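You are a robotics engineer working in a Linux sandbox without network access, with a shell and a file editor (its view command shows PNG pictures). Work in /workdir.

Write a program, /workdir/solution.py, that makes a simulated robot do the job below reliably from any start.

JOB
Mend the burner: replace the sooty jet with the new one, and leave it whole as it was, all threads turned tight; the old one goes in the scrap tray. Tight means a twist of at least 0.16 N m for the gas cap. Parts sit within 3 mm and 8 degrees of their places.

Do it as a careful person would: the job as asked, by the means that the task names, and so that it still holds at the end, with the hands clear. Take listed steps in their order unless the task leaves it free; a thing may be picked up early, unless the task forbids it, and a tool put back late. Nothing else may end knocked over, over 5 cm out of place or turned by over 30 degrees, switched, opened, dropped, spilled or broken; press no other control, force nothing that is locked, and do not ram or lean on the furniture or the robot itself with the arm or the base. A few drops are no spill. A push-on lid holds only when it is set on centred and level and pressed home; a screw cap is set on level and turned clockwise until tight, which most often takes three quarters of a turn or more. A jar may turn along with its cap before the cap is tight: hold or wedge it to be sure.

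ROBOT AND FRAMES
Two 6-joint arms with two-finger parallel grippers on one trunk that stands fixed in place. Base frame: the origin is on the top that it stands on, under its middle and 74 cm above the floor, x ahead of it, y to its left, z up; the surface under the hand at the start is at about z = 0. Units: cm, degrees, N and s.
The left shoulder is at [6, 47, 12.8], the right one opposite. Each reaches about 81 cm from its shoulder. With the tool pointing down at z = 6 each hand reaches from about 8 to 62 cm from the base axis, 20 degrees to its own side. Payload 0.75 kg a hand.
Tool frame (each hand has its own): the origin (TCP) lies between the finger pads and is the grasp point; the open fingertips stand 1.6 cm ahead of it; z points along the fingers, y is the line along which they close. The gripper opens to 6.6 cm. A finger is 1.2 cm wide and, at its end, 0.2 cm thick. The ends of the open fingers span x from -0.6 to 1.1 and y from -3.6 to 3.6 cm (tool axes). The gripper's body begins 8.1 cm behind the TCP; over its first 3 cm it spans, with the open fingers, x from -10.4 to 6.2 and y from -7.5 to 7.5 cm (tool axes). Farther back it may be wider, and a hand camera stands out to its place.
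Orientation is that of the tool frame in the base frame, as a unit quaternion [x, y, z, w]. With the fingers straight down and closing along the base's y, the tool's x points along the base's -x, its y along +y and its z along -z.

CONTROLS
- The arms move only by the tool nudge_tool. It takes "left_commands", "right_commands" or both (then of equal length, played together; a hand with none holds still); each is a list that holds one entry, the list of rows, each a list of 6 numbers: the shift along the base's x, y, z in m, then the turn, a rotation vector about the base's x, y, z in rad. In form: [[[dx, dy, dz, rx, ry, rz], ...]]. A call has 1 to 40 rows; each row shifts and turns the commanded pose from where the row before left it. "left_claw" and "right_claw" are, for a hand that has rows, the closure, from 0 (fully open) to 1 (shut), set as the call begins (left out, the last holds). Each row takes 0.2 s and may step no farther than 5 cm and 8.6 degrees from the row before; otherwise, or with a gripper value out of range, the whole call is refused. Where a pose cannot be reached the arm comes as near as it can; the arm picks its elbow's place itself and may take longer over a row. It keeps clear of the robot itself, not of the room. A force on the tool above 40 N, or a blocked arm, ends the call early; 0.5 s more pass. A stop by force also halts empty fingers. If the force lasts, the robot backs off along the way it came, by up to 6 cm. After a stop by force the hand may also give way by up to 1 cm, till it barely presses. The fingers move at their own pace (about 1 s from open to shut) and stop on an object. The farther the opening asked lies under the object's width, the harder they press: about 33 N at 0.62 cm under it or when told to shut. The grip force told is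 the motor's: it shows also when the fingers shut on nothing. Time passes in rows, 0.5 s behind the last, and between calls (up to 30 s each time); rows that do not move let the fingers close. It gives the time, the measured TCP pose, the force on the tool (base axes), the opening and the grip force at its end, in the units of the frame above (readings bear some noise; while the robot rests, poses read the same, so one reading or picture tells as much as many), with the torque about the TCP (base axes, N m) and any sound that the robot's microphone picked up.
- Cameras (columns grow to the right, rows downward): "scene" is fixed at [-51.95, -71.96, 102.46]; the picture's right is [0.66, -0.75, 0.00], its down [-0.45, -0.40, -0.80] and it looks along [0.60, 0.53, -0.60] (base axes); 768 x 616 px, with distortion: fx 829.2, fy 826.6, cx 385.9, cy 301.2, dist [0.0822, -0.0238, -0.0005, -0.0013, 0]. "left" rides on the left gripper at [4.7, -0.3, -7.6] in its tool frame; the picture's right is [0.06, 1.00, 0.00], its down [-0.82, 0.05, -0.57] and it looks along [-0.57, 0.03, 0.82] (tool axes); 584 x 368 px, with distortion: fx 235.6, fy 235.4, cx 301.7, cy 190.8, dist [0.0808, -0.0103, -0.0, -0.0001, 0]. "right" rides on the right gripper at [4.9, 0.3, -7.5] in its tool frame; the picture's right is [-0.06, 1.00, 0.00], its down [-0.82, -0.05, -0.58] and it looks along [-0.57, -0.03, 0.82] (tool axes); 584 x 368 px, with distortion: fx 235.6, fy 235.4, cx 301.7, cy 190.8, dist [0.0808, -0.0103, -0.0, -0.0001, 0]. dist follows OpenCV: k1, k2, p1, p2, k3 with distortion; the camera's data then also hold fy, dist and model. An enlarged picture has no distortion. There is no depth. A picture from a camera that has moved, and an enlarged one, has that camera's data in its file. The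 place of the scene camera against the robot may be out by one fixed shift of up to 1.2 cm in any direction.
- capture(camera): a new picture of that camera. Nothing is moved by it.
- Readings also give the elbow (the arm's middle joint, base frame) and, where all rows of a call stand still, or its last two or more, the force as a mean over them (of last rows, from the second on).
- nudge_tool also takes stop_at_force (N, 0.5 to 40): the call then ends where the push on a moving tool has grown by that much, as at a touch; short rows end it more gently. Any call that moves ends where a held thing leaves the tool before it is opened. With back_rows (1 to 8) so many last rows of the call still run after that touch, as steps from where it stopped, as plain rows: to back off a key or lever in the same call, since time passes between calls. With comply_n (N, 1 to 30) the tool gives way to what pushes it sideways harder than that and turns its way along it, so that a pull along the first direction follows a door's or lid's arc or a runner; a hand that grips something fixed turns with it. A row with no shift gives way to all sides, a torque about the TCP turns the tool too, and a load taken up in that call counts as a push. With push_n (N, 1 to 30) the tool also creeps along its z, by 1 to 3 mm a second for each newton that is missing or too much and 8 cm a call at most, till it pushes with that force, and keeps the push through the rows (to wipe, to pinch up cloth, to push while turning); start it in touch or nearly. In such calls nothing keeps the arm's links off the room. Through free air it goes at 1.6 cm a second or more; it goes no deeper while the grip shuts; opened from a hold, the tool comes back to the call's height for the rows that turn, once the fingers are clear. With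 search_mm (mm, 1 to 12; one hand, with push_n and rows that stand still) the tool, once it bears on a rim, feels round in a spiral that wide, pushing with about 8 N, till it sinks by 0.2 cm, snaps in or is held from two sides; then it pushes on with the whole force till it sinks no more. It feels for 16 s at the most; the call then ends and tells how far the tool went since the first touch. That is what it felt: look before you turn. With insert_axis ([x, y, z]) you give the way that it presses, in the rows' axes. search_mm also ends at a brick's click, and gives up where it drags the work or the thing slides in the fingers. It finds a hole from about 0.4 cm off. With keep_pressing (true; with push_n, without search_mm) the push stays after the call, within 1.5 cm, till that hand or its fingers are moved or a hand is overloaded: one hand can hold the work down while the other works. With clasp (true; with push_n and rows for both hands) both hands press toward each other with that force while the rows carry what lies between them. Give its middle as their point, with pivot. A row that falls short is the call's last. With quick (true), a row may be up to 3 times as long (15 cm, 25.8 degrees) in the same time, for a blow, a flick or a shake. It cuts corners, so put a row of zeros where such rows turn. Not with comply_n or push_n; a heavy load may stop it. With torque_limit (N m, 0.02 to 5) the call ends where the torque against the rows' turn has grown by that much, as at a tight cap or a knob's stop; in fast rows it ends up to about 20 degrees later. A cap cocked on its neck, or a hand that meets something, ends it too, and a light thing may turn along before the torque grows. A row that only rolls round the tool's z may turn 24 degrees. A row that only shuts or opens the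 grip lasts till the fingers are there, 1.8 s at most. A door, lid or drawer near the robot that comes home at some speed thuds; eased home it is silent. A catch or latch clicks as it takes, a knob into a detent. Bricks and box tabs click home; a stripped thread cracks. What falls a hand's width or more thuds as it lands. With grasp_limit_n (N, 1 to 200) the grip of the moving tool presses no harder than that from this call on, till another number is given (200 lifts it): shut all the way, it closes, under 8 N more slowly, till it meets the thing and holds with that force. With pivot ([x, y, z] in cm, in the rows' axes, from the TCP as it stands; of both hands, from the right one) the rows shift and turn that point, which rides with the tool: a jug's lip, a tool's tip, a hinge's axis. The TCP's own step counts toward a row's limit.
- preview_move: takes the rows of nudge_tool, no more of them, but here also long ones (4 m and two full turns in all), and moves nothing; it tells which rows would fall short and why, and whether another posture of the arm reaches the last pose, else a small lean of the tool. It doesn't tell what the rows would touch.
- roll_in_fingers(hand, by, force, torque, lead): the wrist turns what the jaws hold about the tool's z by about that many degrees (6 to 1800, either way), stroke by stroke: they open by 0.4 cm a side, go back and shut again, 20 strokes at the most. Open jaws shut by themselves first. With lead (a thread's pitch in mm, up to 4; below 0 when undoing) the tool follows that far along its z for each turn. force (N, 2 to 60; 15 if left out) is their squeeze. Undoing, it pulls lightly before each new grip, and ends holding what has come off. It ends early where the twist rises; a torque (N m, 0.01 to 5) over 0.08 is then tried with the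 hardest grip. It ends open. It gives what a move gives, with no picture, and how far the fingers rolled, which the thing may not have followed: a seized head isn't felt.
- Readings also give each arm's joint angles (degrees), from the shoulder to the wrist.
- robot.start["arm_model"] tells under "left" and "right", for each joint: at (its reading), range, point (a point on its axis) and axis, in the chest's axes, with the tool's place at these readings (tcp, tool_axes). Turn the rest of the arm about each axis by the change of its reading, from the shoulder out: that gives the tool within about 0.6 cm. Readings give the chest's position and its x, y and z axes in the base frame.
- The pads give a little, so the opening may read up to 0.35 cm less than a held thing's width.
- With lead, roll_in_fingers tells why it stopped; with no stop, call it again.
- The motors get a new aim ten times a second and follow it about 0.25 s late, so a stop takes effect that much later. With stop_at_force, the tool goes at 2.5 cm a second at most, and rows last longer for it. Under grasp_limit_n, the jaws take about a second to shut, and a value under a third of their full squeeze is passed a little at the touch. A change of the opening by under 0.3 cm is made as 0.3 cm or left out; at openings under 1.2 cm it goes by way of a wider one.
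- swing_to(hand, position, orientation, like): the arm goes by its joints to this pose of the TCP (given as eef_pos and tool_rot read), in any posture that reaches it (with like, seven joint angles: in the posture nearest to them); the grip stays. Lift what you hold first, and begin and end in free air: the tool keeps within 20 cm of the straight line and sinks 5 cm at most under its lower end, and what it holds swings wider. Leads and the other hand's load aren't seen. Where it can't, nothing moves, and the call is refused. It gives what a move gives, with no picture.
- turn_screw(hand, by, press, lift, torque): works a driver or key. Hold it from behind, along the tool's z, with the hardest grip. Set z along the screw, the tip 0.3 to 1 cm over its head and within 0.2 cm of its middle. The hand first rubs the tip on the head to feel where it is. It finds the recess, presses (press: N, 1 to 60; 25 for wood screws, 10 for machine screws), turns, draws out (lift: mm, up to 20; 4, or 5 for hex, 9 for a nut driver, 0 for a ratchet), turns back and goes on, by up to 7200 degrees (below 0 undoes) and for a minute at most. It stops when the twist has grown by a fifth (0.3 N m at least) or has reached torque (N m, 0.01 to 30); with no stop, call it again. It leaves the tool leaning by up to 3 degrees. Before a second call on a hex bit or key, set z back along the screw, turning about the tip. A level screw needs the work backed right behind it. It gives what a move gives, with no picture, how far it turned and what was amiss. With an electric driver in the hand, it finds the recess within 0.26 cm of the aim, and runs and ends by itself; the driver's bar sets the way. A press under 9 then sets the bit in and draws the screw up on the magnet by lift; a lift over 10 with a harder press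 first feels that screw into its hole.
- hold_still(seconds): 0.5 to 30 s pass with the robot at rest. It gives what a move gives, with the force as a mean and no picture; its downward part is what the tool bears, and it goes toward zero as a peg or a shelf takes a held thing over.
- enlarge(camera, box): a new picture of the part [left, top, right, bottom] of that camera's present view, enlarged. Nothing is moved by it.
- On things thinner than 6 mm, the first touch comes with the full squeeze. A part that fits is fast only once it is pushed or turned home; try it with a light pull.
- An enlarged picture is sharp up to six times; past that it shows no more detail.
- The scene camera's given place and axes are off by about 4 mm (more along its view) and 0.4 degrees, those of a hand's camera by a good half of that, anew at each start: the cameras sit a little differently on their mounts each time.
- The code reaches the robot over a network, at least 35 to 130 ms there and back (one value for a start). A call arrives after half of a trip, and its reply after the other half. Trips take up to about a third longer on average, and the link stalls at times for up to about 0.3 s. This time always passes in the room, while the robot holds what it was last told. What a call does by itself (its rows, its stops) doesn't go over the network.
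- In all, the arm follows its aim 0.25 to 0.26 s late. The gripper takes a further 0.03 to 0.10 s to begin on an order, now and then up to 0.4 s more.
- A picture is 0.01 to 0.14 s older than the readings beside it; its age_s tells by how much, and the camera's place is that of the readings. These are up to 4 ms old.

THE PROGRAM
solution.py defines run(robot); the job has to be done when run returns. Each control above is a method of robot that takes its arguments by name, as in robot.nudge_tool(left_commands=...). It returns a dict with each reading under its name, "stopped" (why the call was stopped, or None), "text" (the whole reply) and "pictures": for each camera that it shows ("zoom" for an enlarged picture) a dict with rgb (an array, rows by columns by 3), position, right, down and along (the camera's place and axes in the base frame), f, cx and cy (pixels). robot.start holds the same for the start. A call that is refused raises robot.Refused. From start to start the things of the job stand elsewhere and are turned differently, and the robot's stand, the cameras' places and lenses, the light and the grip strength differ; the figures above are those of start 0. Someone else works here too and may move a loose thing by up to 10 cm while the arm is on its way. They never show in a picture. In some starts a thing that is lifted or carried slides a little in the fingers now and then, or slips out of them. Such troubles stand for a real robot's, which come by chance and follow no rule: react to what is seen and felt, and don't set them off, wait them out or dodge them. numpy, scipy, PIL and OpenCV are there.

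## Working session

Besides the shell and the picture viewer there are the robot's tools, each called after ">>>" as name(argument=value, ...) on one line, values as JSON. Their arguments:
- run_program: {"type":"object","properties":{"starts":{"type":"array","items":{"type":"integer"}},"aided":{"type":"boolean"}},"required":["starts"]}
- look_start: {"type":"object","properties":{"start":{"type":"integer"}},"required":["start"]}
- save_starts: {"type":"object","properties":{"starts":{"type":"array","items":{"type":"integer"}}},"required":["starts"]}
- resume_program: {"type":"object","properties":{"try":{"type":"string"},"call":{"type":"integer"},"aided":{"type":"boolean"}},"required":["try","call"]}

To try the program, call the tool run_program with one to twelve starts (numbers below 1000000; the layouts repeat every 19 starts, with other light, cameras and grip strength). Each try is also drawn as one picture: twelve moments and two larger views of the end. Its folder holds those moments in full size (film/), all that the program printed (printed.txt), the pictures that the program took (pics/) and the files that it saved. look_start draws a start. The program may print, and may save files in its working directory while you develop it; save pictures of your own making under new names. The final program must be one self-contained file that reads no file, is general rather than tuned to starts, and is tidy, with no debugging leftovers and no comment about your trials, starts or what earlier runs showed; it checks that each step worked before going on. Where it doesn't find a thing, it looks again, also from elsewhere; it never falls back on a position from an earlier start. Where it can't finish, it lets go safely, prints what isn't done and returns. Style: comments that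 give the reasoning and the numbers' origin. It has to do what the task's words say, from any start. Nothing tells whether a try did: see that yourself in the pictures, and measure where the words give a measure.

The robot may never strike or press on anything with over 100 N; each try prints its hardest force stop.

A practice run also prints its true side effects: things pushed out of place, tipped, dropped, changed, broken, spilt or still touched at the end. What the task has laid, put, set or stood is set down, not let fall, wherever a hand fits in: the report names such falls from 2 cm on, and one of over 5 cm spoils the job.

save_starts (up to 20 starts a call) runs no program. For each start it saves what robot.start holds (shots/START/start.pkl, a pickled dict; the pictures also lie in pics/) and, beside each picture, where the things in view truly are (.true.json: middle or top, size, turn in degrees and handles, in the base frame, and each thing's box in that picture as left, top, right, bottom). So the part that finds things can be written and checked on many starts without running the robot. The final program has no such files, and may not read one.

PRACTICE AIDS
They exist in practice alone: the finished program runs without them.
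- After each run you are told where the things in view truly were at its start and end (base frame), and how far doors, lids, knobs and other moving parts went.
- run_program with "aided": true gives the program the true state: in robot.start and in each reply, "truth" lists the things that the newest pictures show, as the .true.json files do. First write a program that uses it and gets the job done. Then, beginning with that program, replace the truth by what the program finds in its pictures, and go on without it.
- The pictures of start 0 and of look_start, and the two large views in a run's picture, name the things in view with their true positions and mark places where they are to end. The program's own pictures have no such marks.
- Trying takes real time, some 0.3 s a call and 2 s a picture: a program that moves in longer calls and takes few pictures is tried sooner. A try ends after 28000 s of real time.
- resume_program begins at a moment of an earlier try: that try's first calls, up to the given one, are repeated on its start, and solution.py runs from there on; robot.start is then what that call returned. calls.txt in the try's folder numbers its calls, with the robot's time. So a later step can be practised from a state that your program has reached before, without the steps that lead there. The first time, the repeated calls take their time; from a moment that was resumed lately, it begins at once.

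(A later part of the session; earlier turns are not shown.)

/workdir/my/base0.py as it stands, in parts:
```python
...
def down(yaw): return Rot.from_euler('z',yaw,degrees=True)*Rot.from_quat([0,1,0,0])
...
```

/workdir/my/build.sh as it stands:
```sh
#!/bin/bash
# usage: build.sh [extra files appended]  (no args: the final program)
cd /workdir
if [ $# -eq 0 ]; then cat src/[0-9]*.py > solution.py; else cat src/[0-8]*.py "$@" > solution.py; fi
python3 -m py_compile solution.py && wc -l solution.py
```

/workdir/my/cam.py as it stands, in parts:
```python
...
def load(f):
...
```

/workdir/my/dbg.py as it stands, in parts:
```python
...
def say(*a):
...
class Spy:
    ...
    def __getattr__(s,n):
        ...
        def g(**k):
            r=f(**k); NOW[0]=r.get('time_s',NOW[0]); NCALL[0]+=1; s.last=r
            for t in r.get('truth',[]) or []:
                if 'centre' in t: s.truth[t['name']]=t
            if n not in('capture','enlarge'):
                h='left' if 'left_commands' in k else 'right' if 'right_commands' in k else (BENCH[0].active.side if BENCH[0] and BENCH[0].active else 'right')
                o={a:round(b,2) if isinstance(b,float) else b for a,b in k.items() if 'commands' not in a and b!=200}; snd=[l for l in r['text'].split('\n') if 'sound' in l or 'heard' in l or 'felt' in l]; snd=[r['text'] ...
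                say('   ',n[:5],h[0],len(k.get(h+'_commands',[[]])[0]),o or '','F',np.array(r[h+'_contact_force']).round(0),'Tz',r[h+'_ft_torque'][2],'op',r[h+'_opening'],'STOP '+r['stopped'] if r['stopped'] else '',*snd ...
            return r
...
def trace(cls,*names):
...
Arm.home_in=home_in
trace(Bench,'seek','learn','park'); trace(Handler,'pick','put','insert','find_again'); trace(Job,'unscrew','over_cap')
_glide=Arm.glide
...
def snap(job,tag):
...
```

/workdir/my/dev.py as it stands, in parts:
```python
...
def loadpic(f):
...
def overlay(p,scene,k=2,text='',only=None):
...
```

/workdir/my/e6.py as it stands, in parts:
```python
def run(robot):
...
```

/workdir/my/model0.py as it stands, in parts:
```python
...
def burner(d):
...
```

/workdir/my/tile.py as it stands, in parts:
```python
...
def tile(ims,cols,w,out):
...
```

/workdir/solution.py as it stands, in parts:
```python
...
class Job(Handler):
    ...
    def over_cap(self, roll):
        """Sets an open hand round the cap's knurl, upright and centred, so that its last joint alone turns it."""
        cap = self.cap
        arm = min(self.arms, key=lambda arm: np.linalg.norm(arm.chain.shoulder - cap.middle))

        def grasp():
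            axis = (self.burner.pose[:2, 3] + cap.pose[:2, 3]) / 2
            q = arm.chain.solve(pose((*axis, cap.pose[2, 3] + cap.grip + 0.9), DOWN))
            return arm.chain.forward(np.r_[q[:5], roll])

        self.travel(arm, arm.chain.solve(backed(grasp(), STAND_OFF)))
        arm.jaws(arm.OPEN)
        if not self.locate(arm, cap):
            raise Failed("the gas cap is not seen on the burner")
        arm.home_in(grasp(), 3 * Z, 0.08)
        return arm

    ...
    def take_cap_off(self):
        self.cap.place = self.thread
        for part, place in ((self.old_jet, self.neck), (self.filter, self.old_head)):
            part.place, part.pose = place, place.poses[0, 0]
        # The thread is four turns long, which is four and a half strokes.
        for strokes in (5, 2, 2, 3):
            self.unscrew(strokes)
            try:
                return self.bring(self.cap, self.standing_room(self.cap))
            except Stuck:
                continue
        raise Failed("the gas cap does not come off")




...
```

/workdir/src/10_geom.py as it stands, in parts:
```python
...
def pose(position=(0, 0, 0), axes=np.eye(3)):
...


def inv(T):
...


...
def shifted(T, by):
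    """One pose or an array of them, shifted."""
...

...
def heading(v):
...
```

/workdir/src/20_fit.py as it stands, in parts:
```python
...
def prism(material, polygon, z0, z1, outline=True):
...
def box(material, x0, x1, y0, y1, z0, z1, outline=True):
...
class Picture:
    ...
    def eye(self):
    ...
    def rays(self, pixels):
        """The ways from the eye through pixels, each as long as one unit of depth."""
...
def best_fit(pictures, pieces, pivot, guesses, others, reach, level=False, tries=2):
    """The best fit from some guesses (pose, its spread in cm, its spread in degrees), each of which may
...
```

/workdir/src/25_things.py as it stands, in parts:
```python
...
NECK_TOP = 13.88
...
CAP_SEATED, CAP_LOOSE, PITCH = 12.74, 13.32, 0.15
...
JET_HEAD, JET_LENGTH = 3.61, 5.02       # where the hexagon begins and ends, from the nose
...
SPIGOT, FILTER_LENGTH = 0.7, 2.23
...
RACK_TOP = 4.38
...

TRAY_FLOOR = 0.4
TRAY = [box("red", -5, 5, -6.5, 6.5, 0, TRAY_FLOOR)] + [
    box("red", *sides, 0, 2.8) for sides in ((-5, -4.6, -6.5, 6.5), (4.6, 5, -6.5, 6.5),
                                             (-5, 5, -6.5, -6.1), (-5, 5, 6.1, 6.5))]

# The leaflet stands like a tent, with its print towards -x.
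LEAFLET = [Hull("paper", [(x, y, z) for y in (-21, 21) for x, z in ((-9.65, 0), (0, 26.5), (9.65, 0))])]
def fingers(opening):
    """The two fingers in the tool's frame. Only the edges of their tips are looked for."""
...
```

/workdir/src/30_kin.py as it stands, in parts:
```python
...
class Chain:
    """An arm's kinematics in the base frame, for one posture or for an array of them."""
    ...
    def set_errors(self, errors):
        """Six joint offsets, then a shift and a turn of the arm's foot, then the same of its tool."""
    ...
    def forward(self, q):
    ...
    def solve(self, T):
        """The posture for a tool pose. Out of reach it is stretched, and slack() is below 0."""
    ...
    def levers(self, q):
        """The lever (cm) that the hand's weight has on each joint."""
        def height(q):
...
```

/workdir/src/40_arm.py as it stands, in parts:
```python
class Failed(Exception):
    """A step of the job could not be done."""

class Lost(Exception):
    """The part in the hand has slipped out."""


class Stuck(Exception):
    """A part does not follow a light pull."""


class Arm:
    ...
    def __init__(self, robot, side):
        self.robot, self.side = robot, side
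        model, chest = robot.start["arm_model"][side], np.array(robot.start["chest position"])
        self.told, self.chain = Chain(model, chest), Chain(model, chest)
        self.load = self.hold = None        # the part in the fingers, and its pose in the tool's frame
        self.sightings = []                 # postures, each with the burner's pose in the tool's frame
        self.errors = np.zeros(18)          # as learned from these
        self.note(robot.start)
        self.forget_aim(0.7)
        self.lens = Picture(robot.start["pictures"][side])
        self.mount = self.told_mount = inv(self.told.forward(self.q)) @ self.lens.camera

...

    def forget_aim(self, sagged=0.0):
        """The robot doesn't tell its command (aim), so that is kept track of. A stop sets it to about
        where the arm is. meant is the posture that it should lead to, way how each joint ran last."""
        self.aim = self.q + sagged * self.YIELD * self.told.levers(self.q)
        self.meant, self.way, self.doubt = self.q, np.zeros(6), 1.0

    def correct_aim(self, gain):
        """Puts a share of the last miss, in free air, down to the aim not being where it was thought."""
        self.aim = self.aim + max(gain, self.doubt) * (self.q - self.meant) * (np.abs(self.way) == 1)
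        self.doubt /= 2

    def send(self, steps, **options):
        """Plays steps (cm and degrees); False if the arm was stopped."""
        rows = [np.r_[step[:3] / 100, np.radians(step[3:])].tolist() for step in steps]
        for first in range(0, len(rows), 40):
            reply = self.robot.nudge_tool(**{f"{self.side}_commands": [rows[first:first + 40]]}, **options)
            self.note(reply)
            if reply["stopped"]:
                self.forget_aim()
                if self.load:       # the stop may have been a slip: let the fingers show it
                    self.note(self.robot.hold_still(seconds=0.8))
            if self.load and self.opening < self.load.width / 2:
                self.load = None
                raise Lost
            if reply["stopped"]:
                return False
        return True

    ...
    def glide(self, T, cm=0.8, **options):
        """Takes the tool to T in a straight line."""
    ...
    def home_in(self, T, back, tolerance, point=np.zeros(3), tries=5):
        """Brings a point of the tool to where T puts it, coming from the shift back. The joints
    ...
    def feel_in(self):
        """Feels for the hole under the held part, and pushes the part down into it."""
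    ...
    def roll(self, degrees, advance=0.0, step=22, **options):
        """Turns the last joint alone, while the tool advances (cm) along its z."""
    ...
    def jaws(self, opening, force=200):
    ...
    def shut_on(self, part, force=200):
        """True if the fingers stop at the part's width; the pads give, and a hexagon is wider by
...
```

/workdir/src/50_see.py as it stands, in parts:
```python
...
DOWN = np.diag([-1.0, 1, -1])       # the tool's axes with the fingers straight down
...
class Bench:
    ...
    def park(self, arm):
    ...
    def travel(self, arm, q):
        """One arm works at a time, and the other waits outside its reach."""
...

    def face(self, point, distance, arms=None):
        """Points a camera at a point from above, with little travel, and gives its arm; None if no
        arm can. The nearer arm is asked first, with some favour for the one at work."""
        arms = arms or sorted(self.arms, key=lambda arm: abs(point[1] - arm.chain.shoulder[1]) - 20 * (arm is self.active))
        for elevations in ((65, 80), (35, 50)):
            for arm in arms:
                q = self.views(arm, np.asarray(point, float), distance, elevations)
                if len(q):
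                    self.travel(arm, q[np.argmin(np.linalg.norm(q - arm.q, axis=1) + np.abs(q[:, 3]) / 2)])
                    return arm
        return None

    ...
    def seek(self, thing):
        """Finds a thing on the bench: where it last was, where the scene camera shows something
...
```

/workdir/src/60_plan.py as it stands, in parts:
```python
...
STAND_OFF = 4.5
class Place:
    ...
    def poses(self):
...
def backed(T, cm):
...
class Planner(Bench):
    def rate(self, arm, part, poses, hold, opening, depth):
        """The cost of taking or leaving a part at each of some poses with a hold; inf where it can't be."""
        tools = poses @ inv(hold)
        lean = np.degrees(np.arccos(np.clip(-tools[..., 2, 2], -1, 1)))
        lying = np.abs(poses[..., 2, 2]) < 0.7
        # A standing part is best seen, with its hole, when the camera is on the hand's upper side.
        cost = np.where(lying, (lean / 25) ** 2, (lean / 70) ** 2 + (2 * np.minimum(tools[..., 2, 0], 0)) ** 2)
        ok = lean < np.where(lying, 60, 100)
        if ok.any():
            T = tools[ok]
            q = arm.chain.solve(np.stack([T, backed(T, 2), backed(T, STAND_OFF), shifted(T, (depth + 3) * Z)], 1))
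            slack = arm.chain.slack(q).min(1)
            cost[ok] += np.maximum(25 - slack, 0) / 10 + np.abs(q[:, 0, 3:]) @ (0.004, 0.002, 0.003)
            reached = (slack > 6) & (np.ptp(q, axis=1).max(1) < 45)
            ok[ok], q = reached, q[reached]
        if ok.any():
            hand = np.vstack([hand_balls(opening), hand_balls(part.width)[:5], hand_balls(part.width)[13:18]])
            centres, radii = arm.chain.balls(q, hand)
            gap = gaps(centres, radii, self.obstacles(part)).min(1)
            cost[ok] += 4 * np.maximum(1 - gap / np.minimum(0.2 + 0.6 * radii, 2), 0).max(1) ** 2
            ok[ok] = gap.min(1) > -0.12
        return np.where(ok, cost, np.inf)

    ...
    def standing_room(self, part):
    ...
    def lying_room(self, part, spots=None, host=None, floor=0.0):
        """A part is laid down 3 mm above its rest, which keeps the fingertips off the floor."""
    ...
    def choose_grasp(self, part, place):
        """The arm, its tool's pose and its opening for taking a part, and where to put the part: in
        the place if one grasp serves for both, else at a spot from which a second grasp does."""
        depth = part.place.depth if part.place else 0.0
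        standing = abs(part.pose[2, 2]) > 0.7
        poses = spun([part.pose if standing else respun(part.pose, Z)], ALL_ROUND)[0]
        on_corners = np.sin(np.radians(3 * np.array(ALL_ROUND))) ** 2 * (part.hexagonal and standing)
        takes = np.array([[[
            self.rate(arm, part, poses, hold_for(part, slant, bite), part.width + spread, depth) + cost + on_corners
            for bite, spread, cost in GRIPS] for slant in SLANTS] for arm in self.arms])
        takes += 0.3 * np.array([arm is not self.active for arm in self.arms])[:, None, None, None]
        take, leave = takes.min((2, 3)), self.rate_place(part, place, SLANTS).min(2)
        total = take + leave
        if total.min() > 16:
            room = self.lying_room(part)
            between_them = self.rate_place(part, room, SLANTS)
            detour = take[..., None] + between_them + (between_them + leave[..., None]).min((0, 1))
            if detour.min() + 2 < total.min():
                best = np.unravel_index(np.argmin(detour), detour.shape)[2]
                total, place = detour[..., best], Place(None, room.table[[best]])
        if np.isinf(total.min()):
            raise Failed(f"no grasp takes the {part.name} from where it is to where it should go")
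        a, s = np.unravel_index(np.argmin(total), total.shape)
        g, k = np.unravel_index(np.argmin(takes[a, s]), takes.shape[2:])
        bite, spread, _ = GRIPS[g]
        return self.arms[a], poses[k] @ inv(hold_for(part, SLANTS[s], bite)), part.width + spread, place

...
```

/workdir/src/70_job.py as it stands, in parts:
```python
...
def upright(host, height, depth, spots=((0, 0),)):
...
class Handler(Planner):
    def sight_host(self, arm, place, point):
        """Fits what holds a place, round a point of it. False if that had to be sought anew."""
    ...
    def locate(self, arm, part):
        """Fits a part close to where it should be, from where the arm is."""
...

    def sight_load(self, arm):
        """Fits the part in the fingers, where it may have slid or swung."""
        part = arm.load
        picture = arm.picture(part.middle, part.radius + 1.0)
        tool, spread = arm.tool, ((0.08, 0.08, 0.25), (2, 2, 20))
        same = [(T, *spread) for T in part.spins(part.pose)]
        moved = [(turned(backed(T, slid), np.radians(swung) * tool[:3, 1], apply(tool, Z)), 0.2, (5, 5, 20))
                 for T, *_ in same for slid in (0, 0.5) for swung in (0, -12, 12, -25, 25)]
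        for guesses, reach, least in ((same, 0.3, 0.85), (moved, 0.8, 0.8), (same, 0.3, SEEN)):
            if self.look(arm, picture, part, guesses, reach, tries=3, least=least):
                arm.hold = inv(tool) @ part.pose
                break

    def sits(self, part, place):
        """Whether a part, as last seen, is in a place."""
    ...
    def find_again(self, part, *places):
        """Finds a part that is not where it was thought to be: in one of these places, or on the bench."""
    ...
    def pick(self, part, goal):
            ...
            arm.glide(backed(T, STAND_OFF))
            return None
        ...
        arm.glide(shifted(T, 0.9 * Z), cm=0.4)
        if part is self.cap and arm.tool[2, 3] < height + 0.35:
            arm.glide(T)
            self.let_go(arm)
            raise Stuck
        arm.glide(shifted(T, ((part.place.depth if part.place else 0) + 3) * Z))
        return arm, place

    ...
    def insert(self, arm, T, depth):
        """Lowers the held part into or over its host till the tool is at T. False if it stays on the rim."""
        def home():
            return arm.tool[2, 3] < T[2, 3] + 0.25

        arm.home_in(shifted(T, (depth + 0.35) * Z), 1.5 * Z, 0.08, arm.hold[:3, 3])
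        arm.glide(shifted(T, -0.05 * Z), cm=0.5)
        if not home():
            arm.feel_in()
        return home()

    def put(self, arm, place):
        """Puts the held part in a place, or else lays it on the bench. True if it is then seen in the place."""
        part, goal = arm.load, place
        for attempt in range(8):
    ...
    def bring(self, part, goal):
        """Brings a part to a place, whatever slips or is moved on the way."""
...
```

```bash
cd /workdir; export OMP_NUM_THREADS=1; cat >> my/dev.py <<'E'
def loadcal(run,n,side,tag='survey'):
    """a picture of a run with the camera's pose as calibrated at that snap"""
    p=loadpic(f'{run}/{n:03d}'); st=eval(open(f'/workdir/runs/{run}/snap_{tag}.txt').read()); a=st['arms'][side=='right']
    s=pickle.load(open(f"/workdir/shots/{int(run.split('start')[1])%19}/start.pkl",'rb'))
    told,ch=(Chain(s['arm_model'][side],np.array(s['chest position'])) for _ in range(2)); ch.set_errors(np.array(a['errors']))
    tool=ch.forward(told.solve(p.camera@inv(np.array(a['told_mount'])))); p.camera=tool@np.array(a['mount'])
    return p,tool,st
E
cat > my/t25.py <<'E'
from dev import *
p,tool,st=loadcal('016_start0',149,'left')
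T=pose((27.06,37.85,0))
k=584/700
def onplane(px,ax,val):
    r=p.rays(np.array(px,float)*k); t=(val-p.eye[ax])/r[ax]; return p.eye+t*r-T[:3,3]
for px in ((246,54),(471,68),(232,75),(478,91),(185,51),(533,71),(165,84),(540,108)): print(px,onplane(px,0,22.06))
cv2.imwrite('my/a.png',overlay(p,[(TRAY,T),(fingers(1.5),tool)],only=1))
p,tool,st=loadcal('016_start4',51,'left')
cv2.imwrite('my/b.png',overlay(p,[(TRAY,pose((22.55,22.93,0))),(fingers(6.6),tool)],only=1))
E
python3 my/t25.py; python3 my/tile.py 1 1100 my/a.png my/b.png
```

```text
(246, 54) [ -5.    -32.425  -3.691]
(471, 68) [ -5.    -37.15   73.467]
(232, 75) [ -5.    -33.01   -2.376]
(478, 91) [ -5.    -36.099  66.621]
(185, 51) [ -5.    -33.07    6.627]
(533, 71) [ -5.    -36.089  55.851]
(165, 84) [ -5.    -33.662   7.432]
(540, 108) [ -5.    -35.228  52.245]
```

View /workdir/my/t.png

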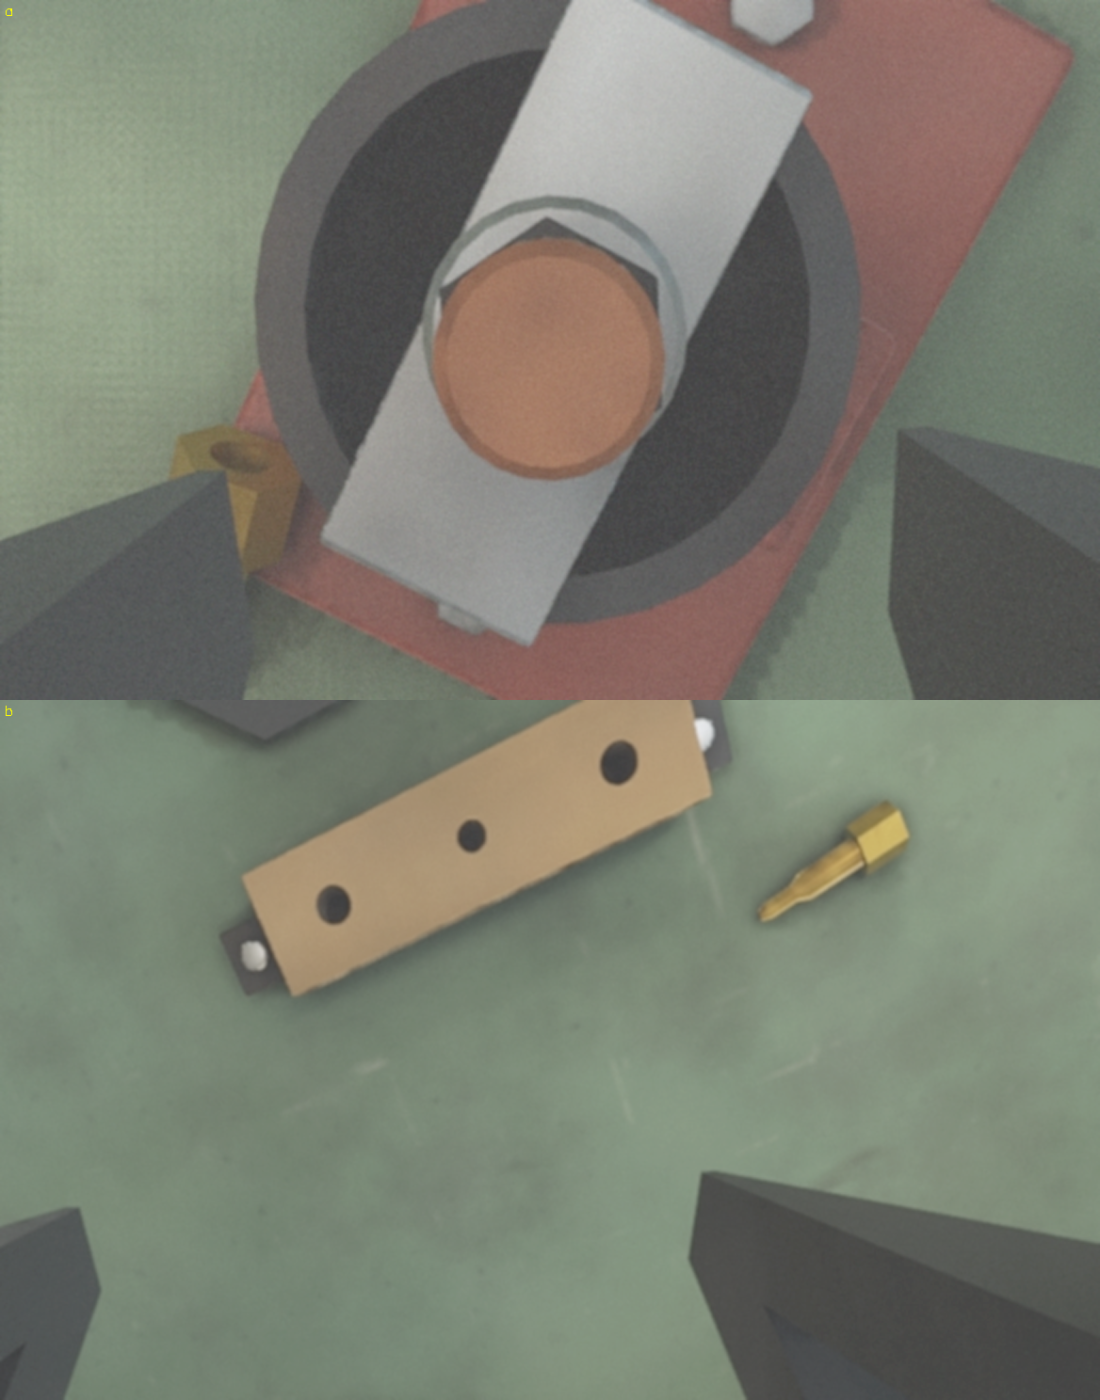

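```bash
cd /workdir; export OMP_NUM_THREADS=1; cat >> my/dev.py <<'E'
def picno(run,call):
    calls=[int(l.split()[0]) for l in open(f'/workdir/runs/{run}/calls.txt') if l.split()[-1] in('capture','enlarge')]
    files=sorted(int(os.path.basename(f)[:3]) for f in glob.glob(f'/workdir/runs/{run}/pics/*.png') if not os.path.basename(f).startswith('000'))
    assert len(calls)==len(files),(len(calls),len(files))
    return files[calls.index(call)]
E
sed -i "s/p=loadpic(f'{run}\/{n:03d}')/p=loadpic(f'{run}\/{picno(run,n):03d}')/" my/dev.py; python3 my/t25.py; python3 my/tile.py 1 1100 my/a.png my/b.png
```

```text
(246, 54) [-5.    -3.592  0.899]
(471, 68) [-5.     3.568  0.722]
(232, 75) [-5.    -3.489  2.676]
(478, 91) [-5.     3.282  2.633]
(185, 51) [-5.    -5.403  1.017]
(533, 71) [-5.     5.687  0.585]
(165, 84) [-5.    -4.865  3.549]
(540, 108) [-5.     4.694  3.508]
```

View /workdir/my/t.png

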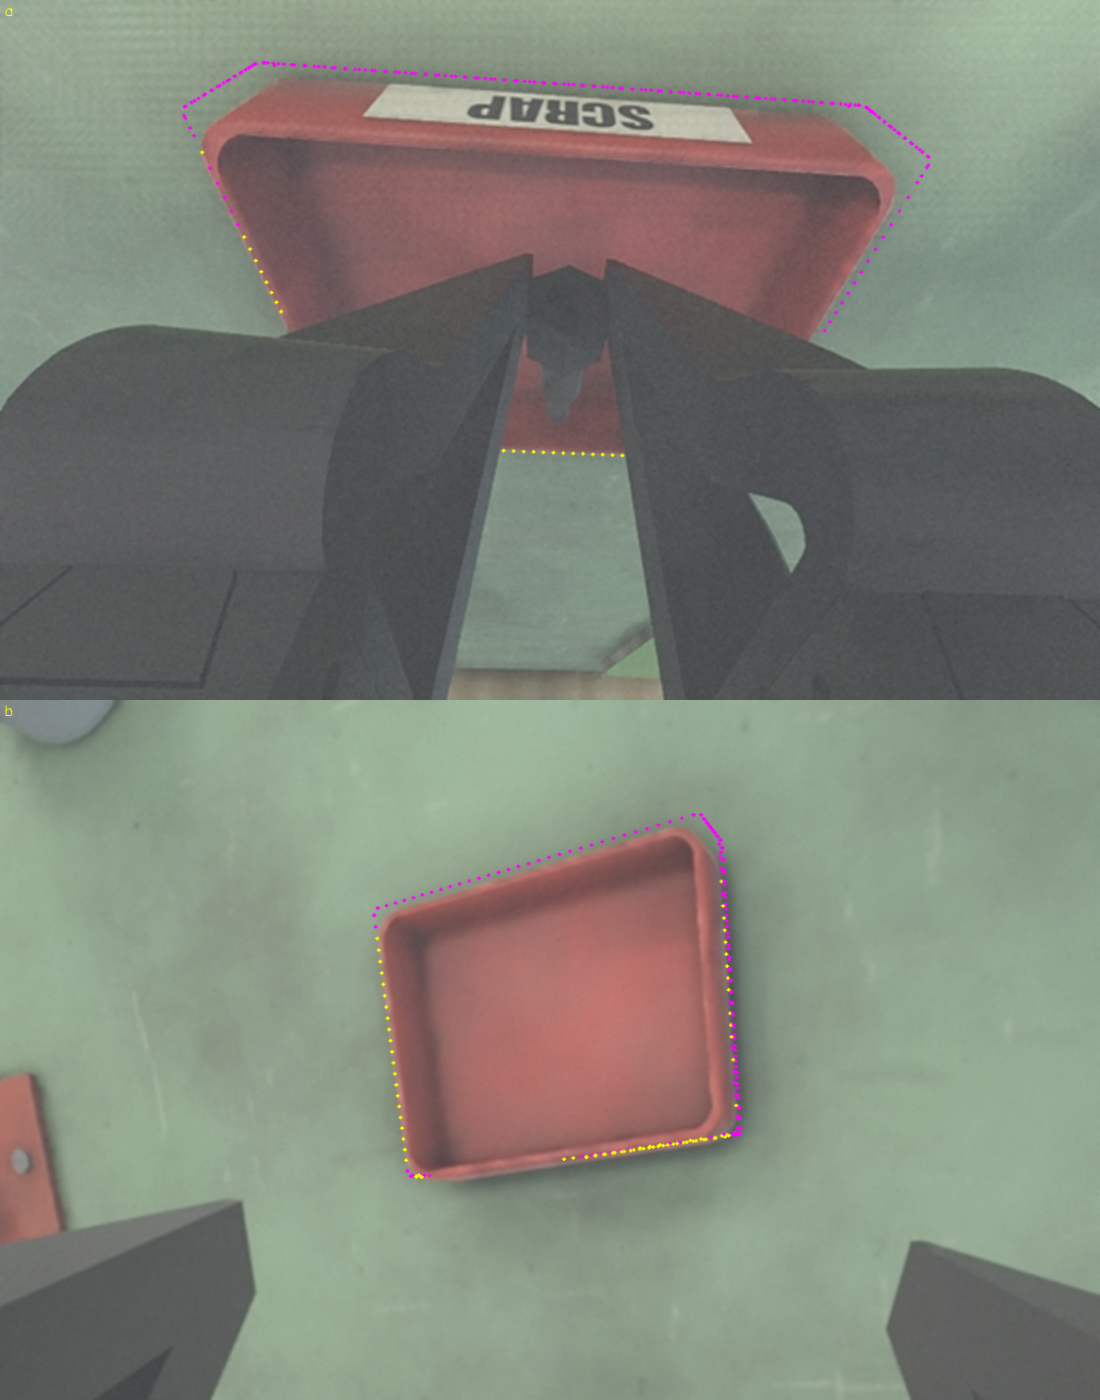

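```bash
cd /workdir; export OMP_NUM_THREADS=1; python3 - <<'E'
import re
s=open('src/25_things.py').read()
a=s.index('TRAY_FLOOR = 0.4'); b=s.index('# The leaflet stands')
s=s[:a]+'''# The tray's corners and edges are rounded; it has a label on the wall towards -x.
TRAY_FLOOR = 0.4
RIM = np.array([(x * a, y * b) for x, y in ((1, 1), (-1, 1), (-1, -1), (1, -1))
                for a, b in ((4.87, 5.8), (4.3, 6.37))[::x * y]])
TRAY = [prism("red", 0.94 * RIM, 0, TRAY_FLOOR), box("paper", -4.93, -4.8, -3.45, 3.45, 0.5, 2.1)] + [
    prism("red", (a, b, 0.94 * b, 0.94 * a), TRAY_FLOOR, 2.7) for a, b in zip(RIM, np.roll(RIM, 1, 0))]

'''+s[b:]
open('src/25_things.py','w').write(s)
E
cat > my/t25.py <<'E'
from dev import *
ims=[]
for run,n,T0,op in (('016_start0',149,(27.06,37.85),1.5),('016_start0',153,(27.06,37.85),1.5),('016_start0',199,(27.06,37.85),1.7),('016_start4',51,(22.55,22.93),6.6),('016_start4',127,(22.55,22.93),1.5)):
    p,tool,st=loadcal(run,n,'left'); others=[(fingers(op),tool)]
    for off in ((0,0),(1.2,0.5),(4,0),(0,4),(-7,0)):
        T=pose((*(np.add(T0,off)),0)); t=time.time()
        f=best_fit([p],TRAY,1.5*Z,[(T,(1,1,.15),(.3,.3,8))],others,2.0,True)
        print(run,n,off,round(f.support,2),f.pose[:3,3]-(*T0,0),round(heading(f.pose[:,0]),1),round(time.time()-t,2))
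        if off==(0,0): cv2.imwrite(f'my/a{len(ims)}.png',overlay(p,[(TRAY,f.pose)]+others,only=1)); ims.append(f'my/a{len(ims)}.png')
os.system('python3 my/tile.py 2 700 '+' '.join(ims))
E
python3 my/t25.py
```

```text
016_start0 149 (0, 0) 0.97 [-0.04  -0.137  0.166] -0.0 0.1
016_start0 149 (1.2, 0.5) 0.97 [-0.041 -0.137  0.167] -0.0 0.2
016_start0 149 (4, 0) 0.45 [ 1.663 -0.145  0.167] -0.1 0.18
016_start0 149 (0, 4) 0.5 [ 0.849  1.443 -0.276] -0.8 0.18
016_start0 149 (-7, 0) 0.07 [-8.077 -0.194  0.098] 0.5 0.13
016_start0 153 (0, 0) 0.68 [-0.032  0.052  0.158] -0.1 0.15
016_start0 153 (1.2, 0.5) 0.68 [-0.032  0.052  0.16 ] -0.1 0.17
016_start0 153 (4, 0) 0.33 [ 0.817 -0.092  0.006] 0.0 0.15
016_start0 153 (0, 4) 0.36 [0.031 2.301 0.003] -0.8 0.16
016_start0 153 (-7, 0) 0.07 [-6.808  0.006 -0.019] -2.4 0.16
016_start0 199 (0, 0) 0.96 [ 0.041 -0.135  0.208] -0.1 0.1
016_start0 199 (1.2, 0.5) 0.96 [ 0.041 -0.134  0.208] -0.1 0.17
016_start0 199 (4, 0) 0.4 [ 1.813 -1.221  0.003] -0.3 0.15
016_start0 199 (0, 4) 0.34 [0.153 2.131 0.094] 1.1 0.17
016_start0 199 (-7, 0) 0.31 [-6.032 -0.112  0.203] -0.3 0.12
016_start4 51 (0, 0) 0.86 [0.237 0.124 0.393] 0.2 0.09
016_start4 51 (1.2, 0.5) 0.86 [0.236 0.123 0.39 ] 0.2 0.08
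016_start4 51 (4, 0) 0.47 [ 1.396 -0.255 -0.096] 0.5 0.15
016_start4 51 (0, 4) 0.44 [0.199 2.106 0.238] 0.7 0.15
016_start4 51 (-7, 0) 0.14 [-4.976 -0.414 -0.064] 1.4 0.14
016_start4 127 (0, 0) 0.99 [0.113 0.104 0.301] 0.3 0.08
016_start4 127 (1.2, 0.5) 0.99 [0.114 0.102 0.301] 0.3 0.09
016_start4 127 (4, 0) 0.27 [ 3.03  -0.058  0.175] -0.7 0.17
016_start4 127 (0, 4) 0.85 [0.092 3.722 0.313] 0.2 0.08
016_start4 127 (-7, 0) 0.19 [-6.219 -1.155  0.016] 10.5 0.16
```

View /workdir/my/t.png

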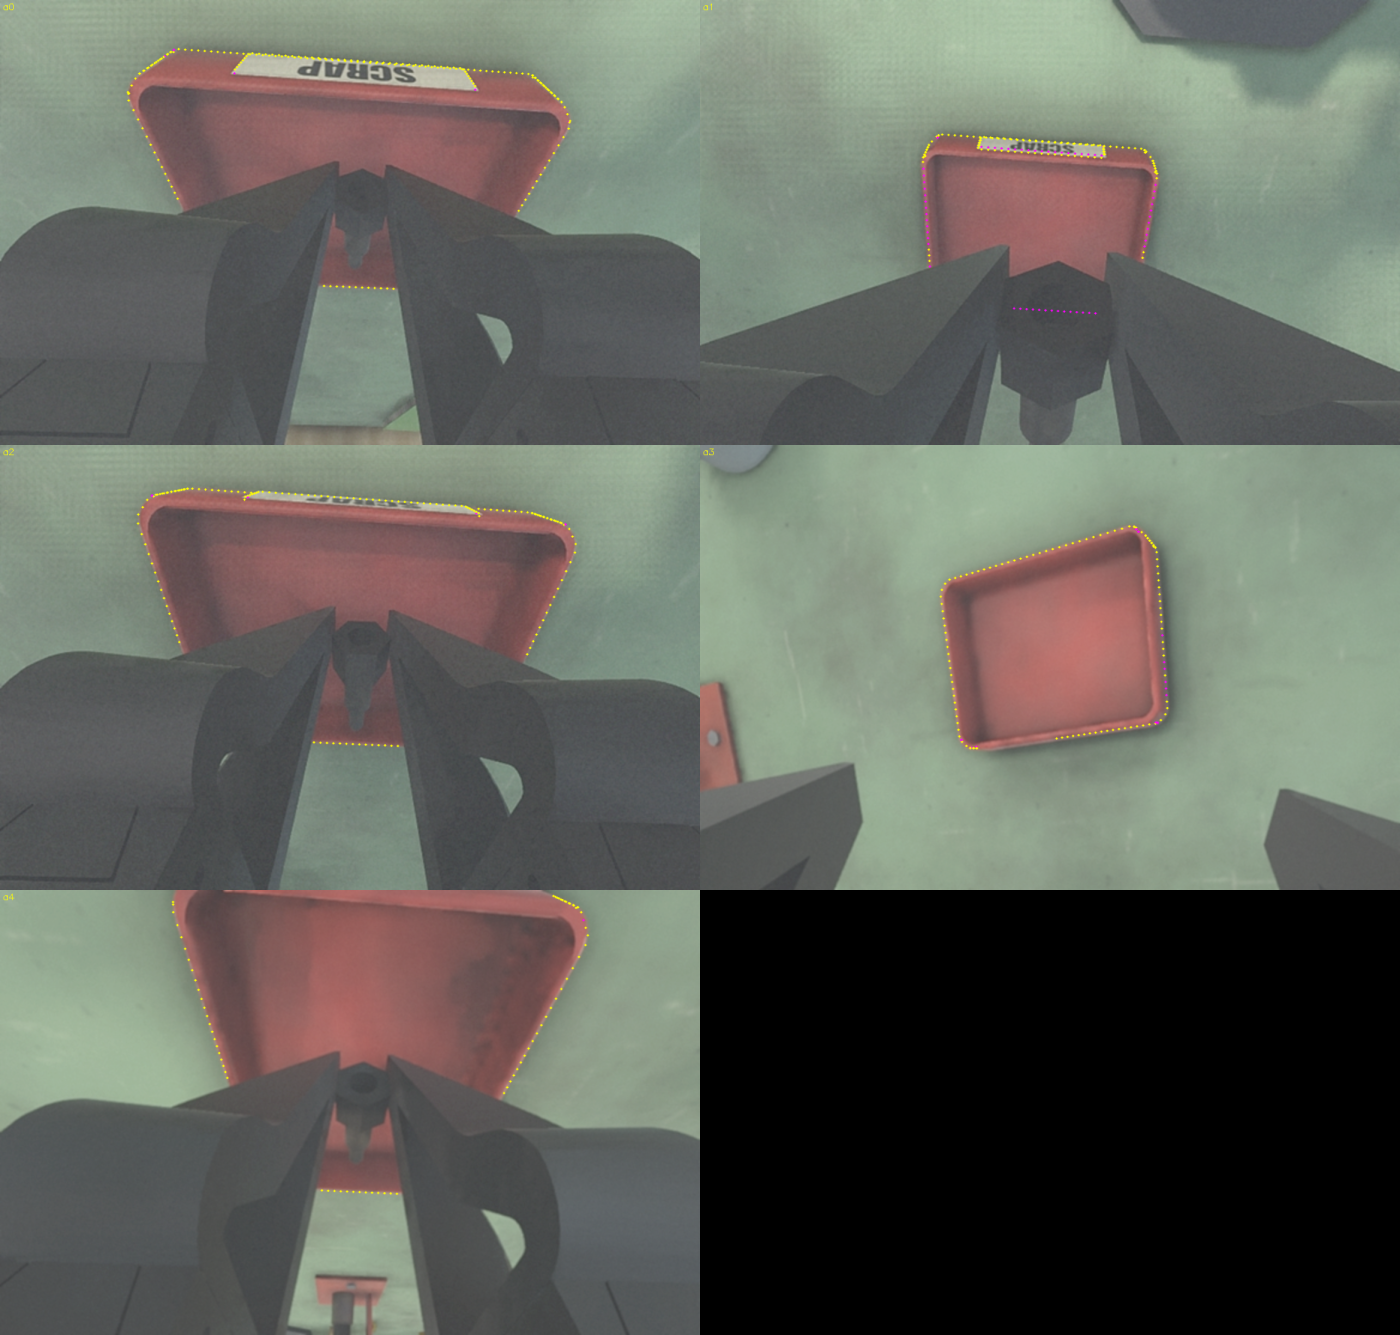

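```bash
cd /workdir; export OMP_NUM_THREADS=1; python3 - <<'E'
def sub(f,*pairs):
    s=open(f).read()
    for a,b in pairs:
        assert s.count(a)==1,(f,a,s.count(a)); s=s.replace(a,b)
    open(f,'w').write(s)
sub('src/25_things.py',("((4.87, 5.8), (4.3, 6.37))","((4.93, 5.85), (4.35, 6.43))"),("-4.93, -4.8, -3.45, 3.45, 0.5, 2.1","-4.98, -4.8, -3.45, 3.45, 0.6, 2.25"),("TRAY_FLOOR, 2.7)","TRAY_FLOOR, 2.8)"))
sub('src/40_arm.py',("class Lost(Exception)","class Lost(Failed)"),("class Stuck(Exception)","class Stuck(Failed)"),
("        self.forget_aim(0.7)\n","        self.forget_aim()\n"),
('''    def forget_aim(self, sagged=0.0):
        """The robot doesn't tell its command (aim), so that is kept track of. A stop sets it to about
        where the arm is. meant is the posture that it should lead to, way how each joint ran last."""
        self.aim = self.q + sagged * self.YIELD * self.told.levers(self.q)
''','''    def forget_aim(self):
        """The robot doesn't tell its command (aim), so that is kept track of. A stop sets it to what
        holds the arm where it is. meant is the posture that it should lead to, way how each joint ran last."""
        self.aim = self.q + 0.85 * self.YIELD * self.told.levers(self.q)
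'''),
("(np.abs(self.way) == 1)","(np.abs(self.way) > 0.4)"),
("                raise Lost\n","                raise Lost(\"a part has slipped out of the fingers\")\n"),
)
sub('src/50_see.py',
('''    def face(self, point, distance, arms=None):
        """Points a camera at a point from above, with little travel, and gives its arm; None if no
        arm can. The nearer arm is asked first, with some favour for the one at work."""''',
'''    def face(self, point, distance, arms=None, choices=((65, 80), (35, 50))):
        """Points a camera at a point, with little travel, and gives its arm; None if no arm can. The
        choices are groups of elevations, the best first. The nearer arm is asked first, with some
        favour for the one at work."""'''),
("        for elevations in ((65, 80), (35, 50)):\n            for arm in arms:","        for elevations in choices:\n            for arm in arms:"))
sub('src/70_job.py',
('''    def sight_load(self, arm):''','''    def inspect(self, part):
        """Fits a part from the side, where it shows if it stands proud of its seat."""
        for elevations in ((20, 30), (40, 50), (60, 70)):
            arm = self.face(part.middle, 20, choices=[elevations])
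            if arm and self.locate(arm, part):
                return True
        return False

    def sight_load(self, arm):'''),
("        if part is self.cap and arm.tool[2, 3] < height + 0.35:","        depth = part.place.depth if part.place else 0.0\n        if part is self.cap and depth and arm.tool[2, 3] < height + 0.35:"),
("            raise Stuck\n","            raise Stuck(\"the gas cap is still on its thread\")\n"),
("shifted(T, ((part.place.depth if part.place else 0) + 3) * Z)","shifted(T, (depth + 3) * Z)"),
('''        def home():
            return arm.tool[2, 3] < T[2, 3] + 0.25

        arm.home_in(shifted(T, (depth + 0.35) * Z), 1.5 * Z, 0.08, arm.hold[:3, 3])
        arm.glide(shifted(T, -0.05 * Z), cm=0.5)
        if not home():
            arm.feel_in()
        return home()
''','''        arm.home_in(shifted(T, (depth + 0.35) * Z), 1.5 * Z, 0.08, arm.hold[:3, 3])
        arm.glide(shifted(T, -0.05 * Z), cm=0.5)
        # On its way down the cap may catch on the jet's head and then again on the neck.
        before = np.inf
        while T[2, 3] + 0.25 < arm.tool[2, 3] < before - 0.3:
            before = arm.tool[2, 3]
            arm.feel_in()
        return arm.tool[2, 3] <= T[2, 3] + 0.25
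'''))
E
cat > src/80_cap.py <<'E'
# ------------------------------------------------------------------------------------------------
# The job. As the leaflet shows, the jet hangs loose in the burner's neck, the filter stands on its
# spigot in the jet's head, and the cap is screwed over both: the cap's is the only thread.
# ------------------------------------------------------------------------------------------------
class Job(Handler):
    STROKE = 160        # the last joint turns this far to either side; its stops are at 175
    # The twist (N m) to be read at the wrist: the 0.16 asked, 0.1 for the joint's friction, and a margin.
    TIGHT = 0.36

    def __init__(self, robot):
        super().__init__(robot)
        self.neck = upright(self.burner, NECK_TOP - JET_HEAD, JET_HEAD)
        filter_top = NECK_TOP - JET_HEAD + JET_LENGTH - SPIGOT + FILTER_LENGTH
        self.thread = upright(self.burner, CAP_LOOSE, filter_top - CAP_LOOSE)
        self.old_head, self.new_head = (upright(jet, JET_LENGTH - SPIGOT, SPIGOT) for jet in (self.old_jet, self.new_jet))
        self.shelf = upright(self.rack, RACK_TOP - SPIGOT, SPIGOT, ((0, 5.02), (0, -5.02)))
        self.scrap = self.lying_room(self.old_jet, [(0, 0)], self.tray, TRAY_FLOOR)

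    def over_cap(self, roll):
        """Sets an open hand round the cap's knurl, upright and centred, so that its last joint alone turns it."""
        cap = self.cap
        arm = min(self.arms, key=lambda arm: np.linalg.norm(arm.chain.shoulder - cap.middle))

        def grasp():
            q = arm.chain.solve(pose((*self.burner.pose[:2, 3], cap.pose[2, 3] + cap.grip + 0.9), DOWN))
            return arm.chain.forward(np.r_[q[:5], roll])

        self.travel(arm, arm.chain.solve(backed(grasp(), STAND_OFF)))
        arm.jaws(arm.OPEN)
        self.sight_host(arm, self.thread, cap.middle)
        arm.home_in(grasp(), 3 * Z, 0.08)
        return arm

    def leave_cap(self, arm):
        arm.jaws(self.cap.width + 2)
        arm.glide(backed(arm.chain.forward(arm.meant), STAND_OFF), cm=1.2)

    def turn_cap(self, height, force=200, **options):
        """Turns the cap, stroke by stroke, till its rim should be at a height. False if that ends early."""
        cap = self.cap
        sense = np.sign(cap.pose[2, 3] - height)        # clockwise is positive
        sink = sense * PITCH * self.STROKE / 180
        arm = self.over_cap(-sense * self.STROKE)
        free = False
        for stroke in range(int(np.ceil((cap.pose[2, 3] - height) / sink))):
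            if stroke:
                arm.jaws(cap.width + 2)
                arm.roll(-2 * sense * self.STROKE)
            # A stop comes half a second late, so the cap meets its seat slowly.
            start, step = arm.q[5], 6 if cap.pose[2, 3] - sink < CAP_SEATED + 0.08 else 22
            free = arm.shut_on(cap, force) and arm.roll(2 * sense * self.STROKE, sink, step, **options)
            cap.pose[2, 3] = np.clip(cap.pose[2, 3] - PITCH * (arm.q[5] - start) / 360, CAP_SEATED, CAP_LOOSE)
            if not free:
                break
        self.leave_cap(arm)
        return free

    def tighten(self):
        """Winds the soft wrist up against the seated cap, which adds some 0.2 N m for each degree."""
        arm = self.over_cap(0)
        tight = arm.shut_on(self.cap) and any(arm.roll(0.8) and -arm.twist > self.TIGHT for _ in range(30))
        self.leave_cap(arm)
        return tight

    def take_cap_off(self):
        self.cap.place = self.thread
        for _ in range(6):
            if self.turn_cap(CAP_LOOSE + 0.05):
                try:
                    return self.bring(self.cap, self.standing_room(self.cap))
                except Stuck:
                    pass
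            self.inspect(self.cap)
            self.cap.pose[2, 3] = min(self.cap.pose[2, 3], CAP_LOOSE)
        raise Failed("the gas cap does not come off")

    def take_filter_out(self):
        for part, place in ((self.old_jet, self.neck), (self.filter, self.old_head)):
            part.place, part.pose = place, place.poses[0, 0]
        self.bring(self.filter, self.shelf)

    def install(self, part, place):
        for _ in range(3):
            self.bring(part, place)
            if self.inspect(part) and self.sits(part, place):
                return
        raise Failed(f"the {part.name} does not sit right")

    def put_cap_on(self):
        """The cap is run down with half the grip, which slips at the seat, and is tightened only once
        it is seen to be down. One that binds on the way is taken off and set on anew."""
        for attempt in range(3):
            if attempt:
                self.take_cap_off()
            self.install(self.cap, self.thread)
            for _ in range(4):
                self.turn_cap(CAP_SEATED - 0.25, force=16, torque_limit=0.1)
                if self.inspect(self.cap) and self.cap.pose[2, 3] < CAP_SEATED + 0.15 and self.tighten():
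                    return
        raise Failed("the gas cap does not screw home")

    def check_scrap(self):
        """Someone may have moved the sooty jet since, or the tray with the jet in it."""
        jet = self.old_jet
        inside = inv(self.tray.pose) @ jet.pose
        self.seek(self.tray)
        jet.pose = self.tray.pose @ inside
        if not self.locate(self.active, jet):
            self.find_again(jet)
        if not self.sits(jet, self.scrap):
            self.bring(jet, self.scrap)

    def stand_back(self):
        """Sets down what the working hand may still hold, and takes it clear."""
        arm = self.active
        if arm and arm.load:
            self.put(arm, (self.standing_room if arm.load is self.cap else self.lying_room)(arm.load))
        if self.active:
            self.park(self.active)


E
cat > src/90_run.py <<'E'
def run(robot):
    job = Job(robot)
    steps = [
        ("look over the bench", job.survey),
        ("take the gas cap off", job.take_cap_off),
        ("stand the filter in the rack", job.take_filter_out),
        ("lay the sooty jet in the scrap tray", lambda: job.bring(job.old_jet, job.scrap)),
        ("fit the new jet", lambda: job.install(job.new_jet, job.neck)),
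        ("fit the filter", lambda: job.install(job.filter, job.new_head)),
        ("screw the gas cap on tight", job.put_cap_on),
        ("check the scrap tray", job.check_scrap),
    ]
    try:
        while steps:
            steps[0][1]()
            steps.pop(0)
        print("The burner is mended, and the sooty jet lies in the scrap tray.")
    except (Failed, robot.Refused) as trouble:
        print(f"Stopped because {trouble}. Not done: {'; '.join(name for name, _ in steps)}.")
    try:
        job.stand_back()
    except (Failed, robot.Refused) as trouble:
        print(f"The hands are not clear, because {trouble}.")
E
cat > my/e7.py <<'E'


def _snapper(n):
    f=getattr(Job,n)
    def g(self,*a,**k):
        tag=n+''.join('_'+x.name.replace(' ','') for x in a if hasattr(x,'name'))
        BENCH[0]=self; say('>>',tag)
        try: r=f(self,*a,**k)
        except Failed as e: say('FAILED',tag,repr(e)); raise
        snap(self,tag); return r
    setattr(Job,n,g)
for _n in ('survey','take_cap_off','take_filter_out','install','put_cap_on','check_scrap','bring'): _snapper(_n)
trace(Job,'inspect','tighten','stand_back')
_run=run
def run(robot):
    L=lambda v:{k:L(x) for k,x in v.items() if k not in('rgb','truth','text')} if isinstance(v,dict) else np.asarray(v).tolist()
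    open('snap_start.txt','w').write(repr(L(robot.start)))
    try: _run(Spy(robot))
    except Exception: print(traceback.format_exc()); say(traceback.format_exc())
E
sed -i "s/trace(Job,'unscrew','over_cap')/trace(Job,'turn_cap','over_cap')/" my/dbg.py
sed -i "s/snd=\[r\['text'\]\] if 'search_mm' in k or n=='roll_in_fingers' else snd/snd+=[l for l in r['text'].split('\\\\n') if 'first touch' in l]/" my/dbg.py; grep -n "first touch" my/dbg.py | cut -c1-50
my/build.sh my/dbg.py src/90_run.py my/e7.py
```

```text
39:                o={a:round(b,2) if isinstance(b
1704 solution.py
```

>>> run_program(starts=[1,2,3,10], aided=true)

```text
start 1: the program ran to its end; ended at 510 s after 262 calls; force stops 0; side effects: none; picture: runs/018_start1/film.png
truly, at the start (base frame, cm): new jet middle [44.5, -18.5, 0.6], turned -82.0 degrees; gas cap middle [27.0, 2.0, 15.8], turned -90.0 degrees; scrap tray top [27.0, 38.0, 0.4], turned -90.0 degrees; scrap tray middle [27.0, 38.0, 1.4], turned -90.0 degrees; leaflet middle [63.1, 10.3, 13.3], turned -96.0 degrees
truly, at the end (base frame, cm): gas cap middle [27.0, 2.0, 15.8], turned -144.0 degrees; sooty jet middle [27.0, 38.4, 1.0], turned -100.0 degrees; scrap tray top [27.0, 38.0, 0.4], turned -90.0 degrees; scrap tray middle [27.0, 38.0, 1.4], turned -90.0 degrees
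truly, parts that move: ball valve lever turns from 90 (shut) to 0 (open) degrees: 0 at the start, 0 to 0 on the way, 0 at the end
The burner is mended, and the sooty jet lies in the scrap tray.

start 2: the program ran to its end; ended at 587 s after 322 calls; force stops 0; side effects: none; picture: runs/018_start2/film.png
truly, at the start (base frame, cm): new jet middle [25.0, -37.4, 0.6], turned 81.0 degrees; gas cap middle [22.0, -8.0, 15.8], turned -90.0 degrees; scrap tray top [22.0, 28.0, 0.4], turned -90.0 degrees; scrap tray middle [22.0, 28.0, 1.4], turned -90.0 degrees; leaflet middle [56.8, 1.5, 13.3], turned -77.0 degrees
truly, at the end (base frame, cm): gas cap middle [22.0, -8.0, 15.8], turned 94.0 degrees; sooty jet middle [21.6, 28.0, 1.0], turned 97.0 degrees; scrap tray top [22.0, 28.0, 0.4], turned -90.0 degrees; scrap tray middle [22.0, 28.0, 1.4], turned -90.0 degrees
truly, parts that move: ball valve lever turns from 90 (shut) to 0 (open) degrees: 0 at the start, 0 to 0 on the way, 0 at the end
The burner is mended, and the sooty jet lies in the scrap tray.

start 3: the program ran to its end; ended at 519 s after 254 calls; force stops 0; side effects: none; picture: runs/018_start3/film.png
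truly, at the start (base frame, cm): new jet middle [16.7, -12.5, 0.6], turned 83.0 degrees; gas cap middle [22.0, 2.0, 15.8], turned -90.0 degrees; scrap tray top [22.0, 38.0, 0.4], turned -90.0 degrees; scrap tray middle [22.0, 38.0, 1.4], turned -90.0 degrees; ball valve lever middle [63.2, -52.0, 4.8], turned to 0.0 degrees (shut 90.0, open 0.0)
truly, at the end (base frame, cm): gas cap middle [22.0, 2.0, 15.8], turned 33.0 degrees; sooty jet middle [21.6, 38.2, 1.0], turned 93.0 degrees; scrap tray top [22.0, 38.0, 0.4], turned -90.0 degrees; scrap tray middle [22.0, 38.0, 1.4], turned -90.0 degrees; ball valve lever middle [63.2, -52.0, 4.8], turned to 0.0 degrees (shut 90.0, open 0.0)
truly, parts that move: ball valve lever turns from 90 (shut) to 0 (open) degrees: 0 at the start, 0 to 0 on the way, 0 at the end
The burner is mended, and the sooty jet lies in the scrap tray.

start 10: the program ran to its end; ended at 512 s after 265 calls; force stops 0; side effects: none; picture: runs/018_start10/film.png
truly, at the start (base frame, cm): new jet middle [38.5, 4.4, 0.6], turned -57.0 degrees; gas cap middle [27.0, 2.0, 15.8], turned -90.0 degrees; scrap tray top [27.0, 38.0, 0.4], turned -90.0 degrees; scrap tray middle [27.0, 38.0, 1.4], turned -90.0 degrees
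truly, at the end (base frame, cm): gas cap middle [27.0, 2.0, 15.8], turned 94.0 degrees; sooty jet middle [27.0, 37.8, 1.0], turned -179.0 degrees; scrap tray top [27.0, 38.0, 0.4], turned -90.0 degrees; scrap tray middle [27.0, 38.0, 1.4], turned -90.0 degrees
The burner is mended, and the sooty jet lies in the scrap tray.
```

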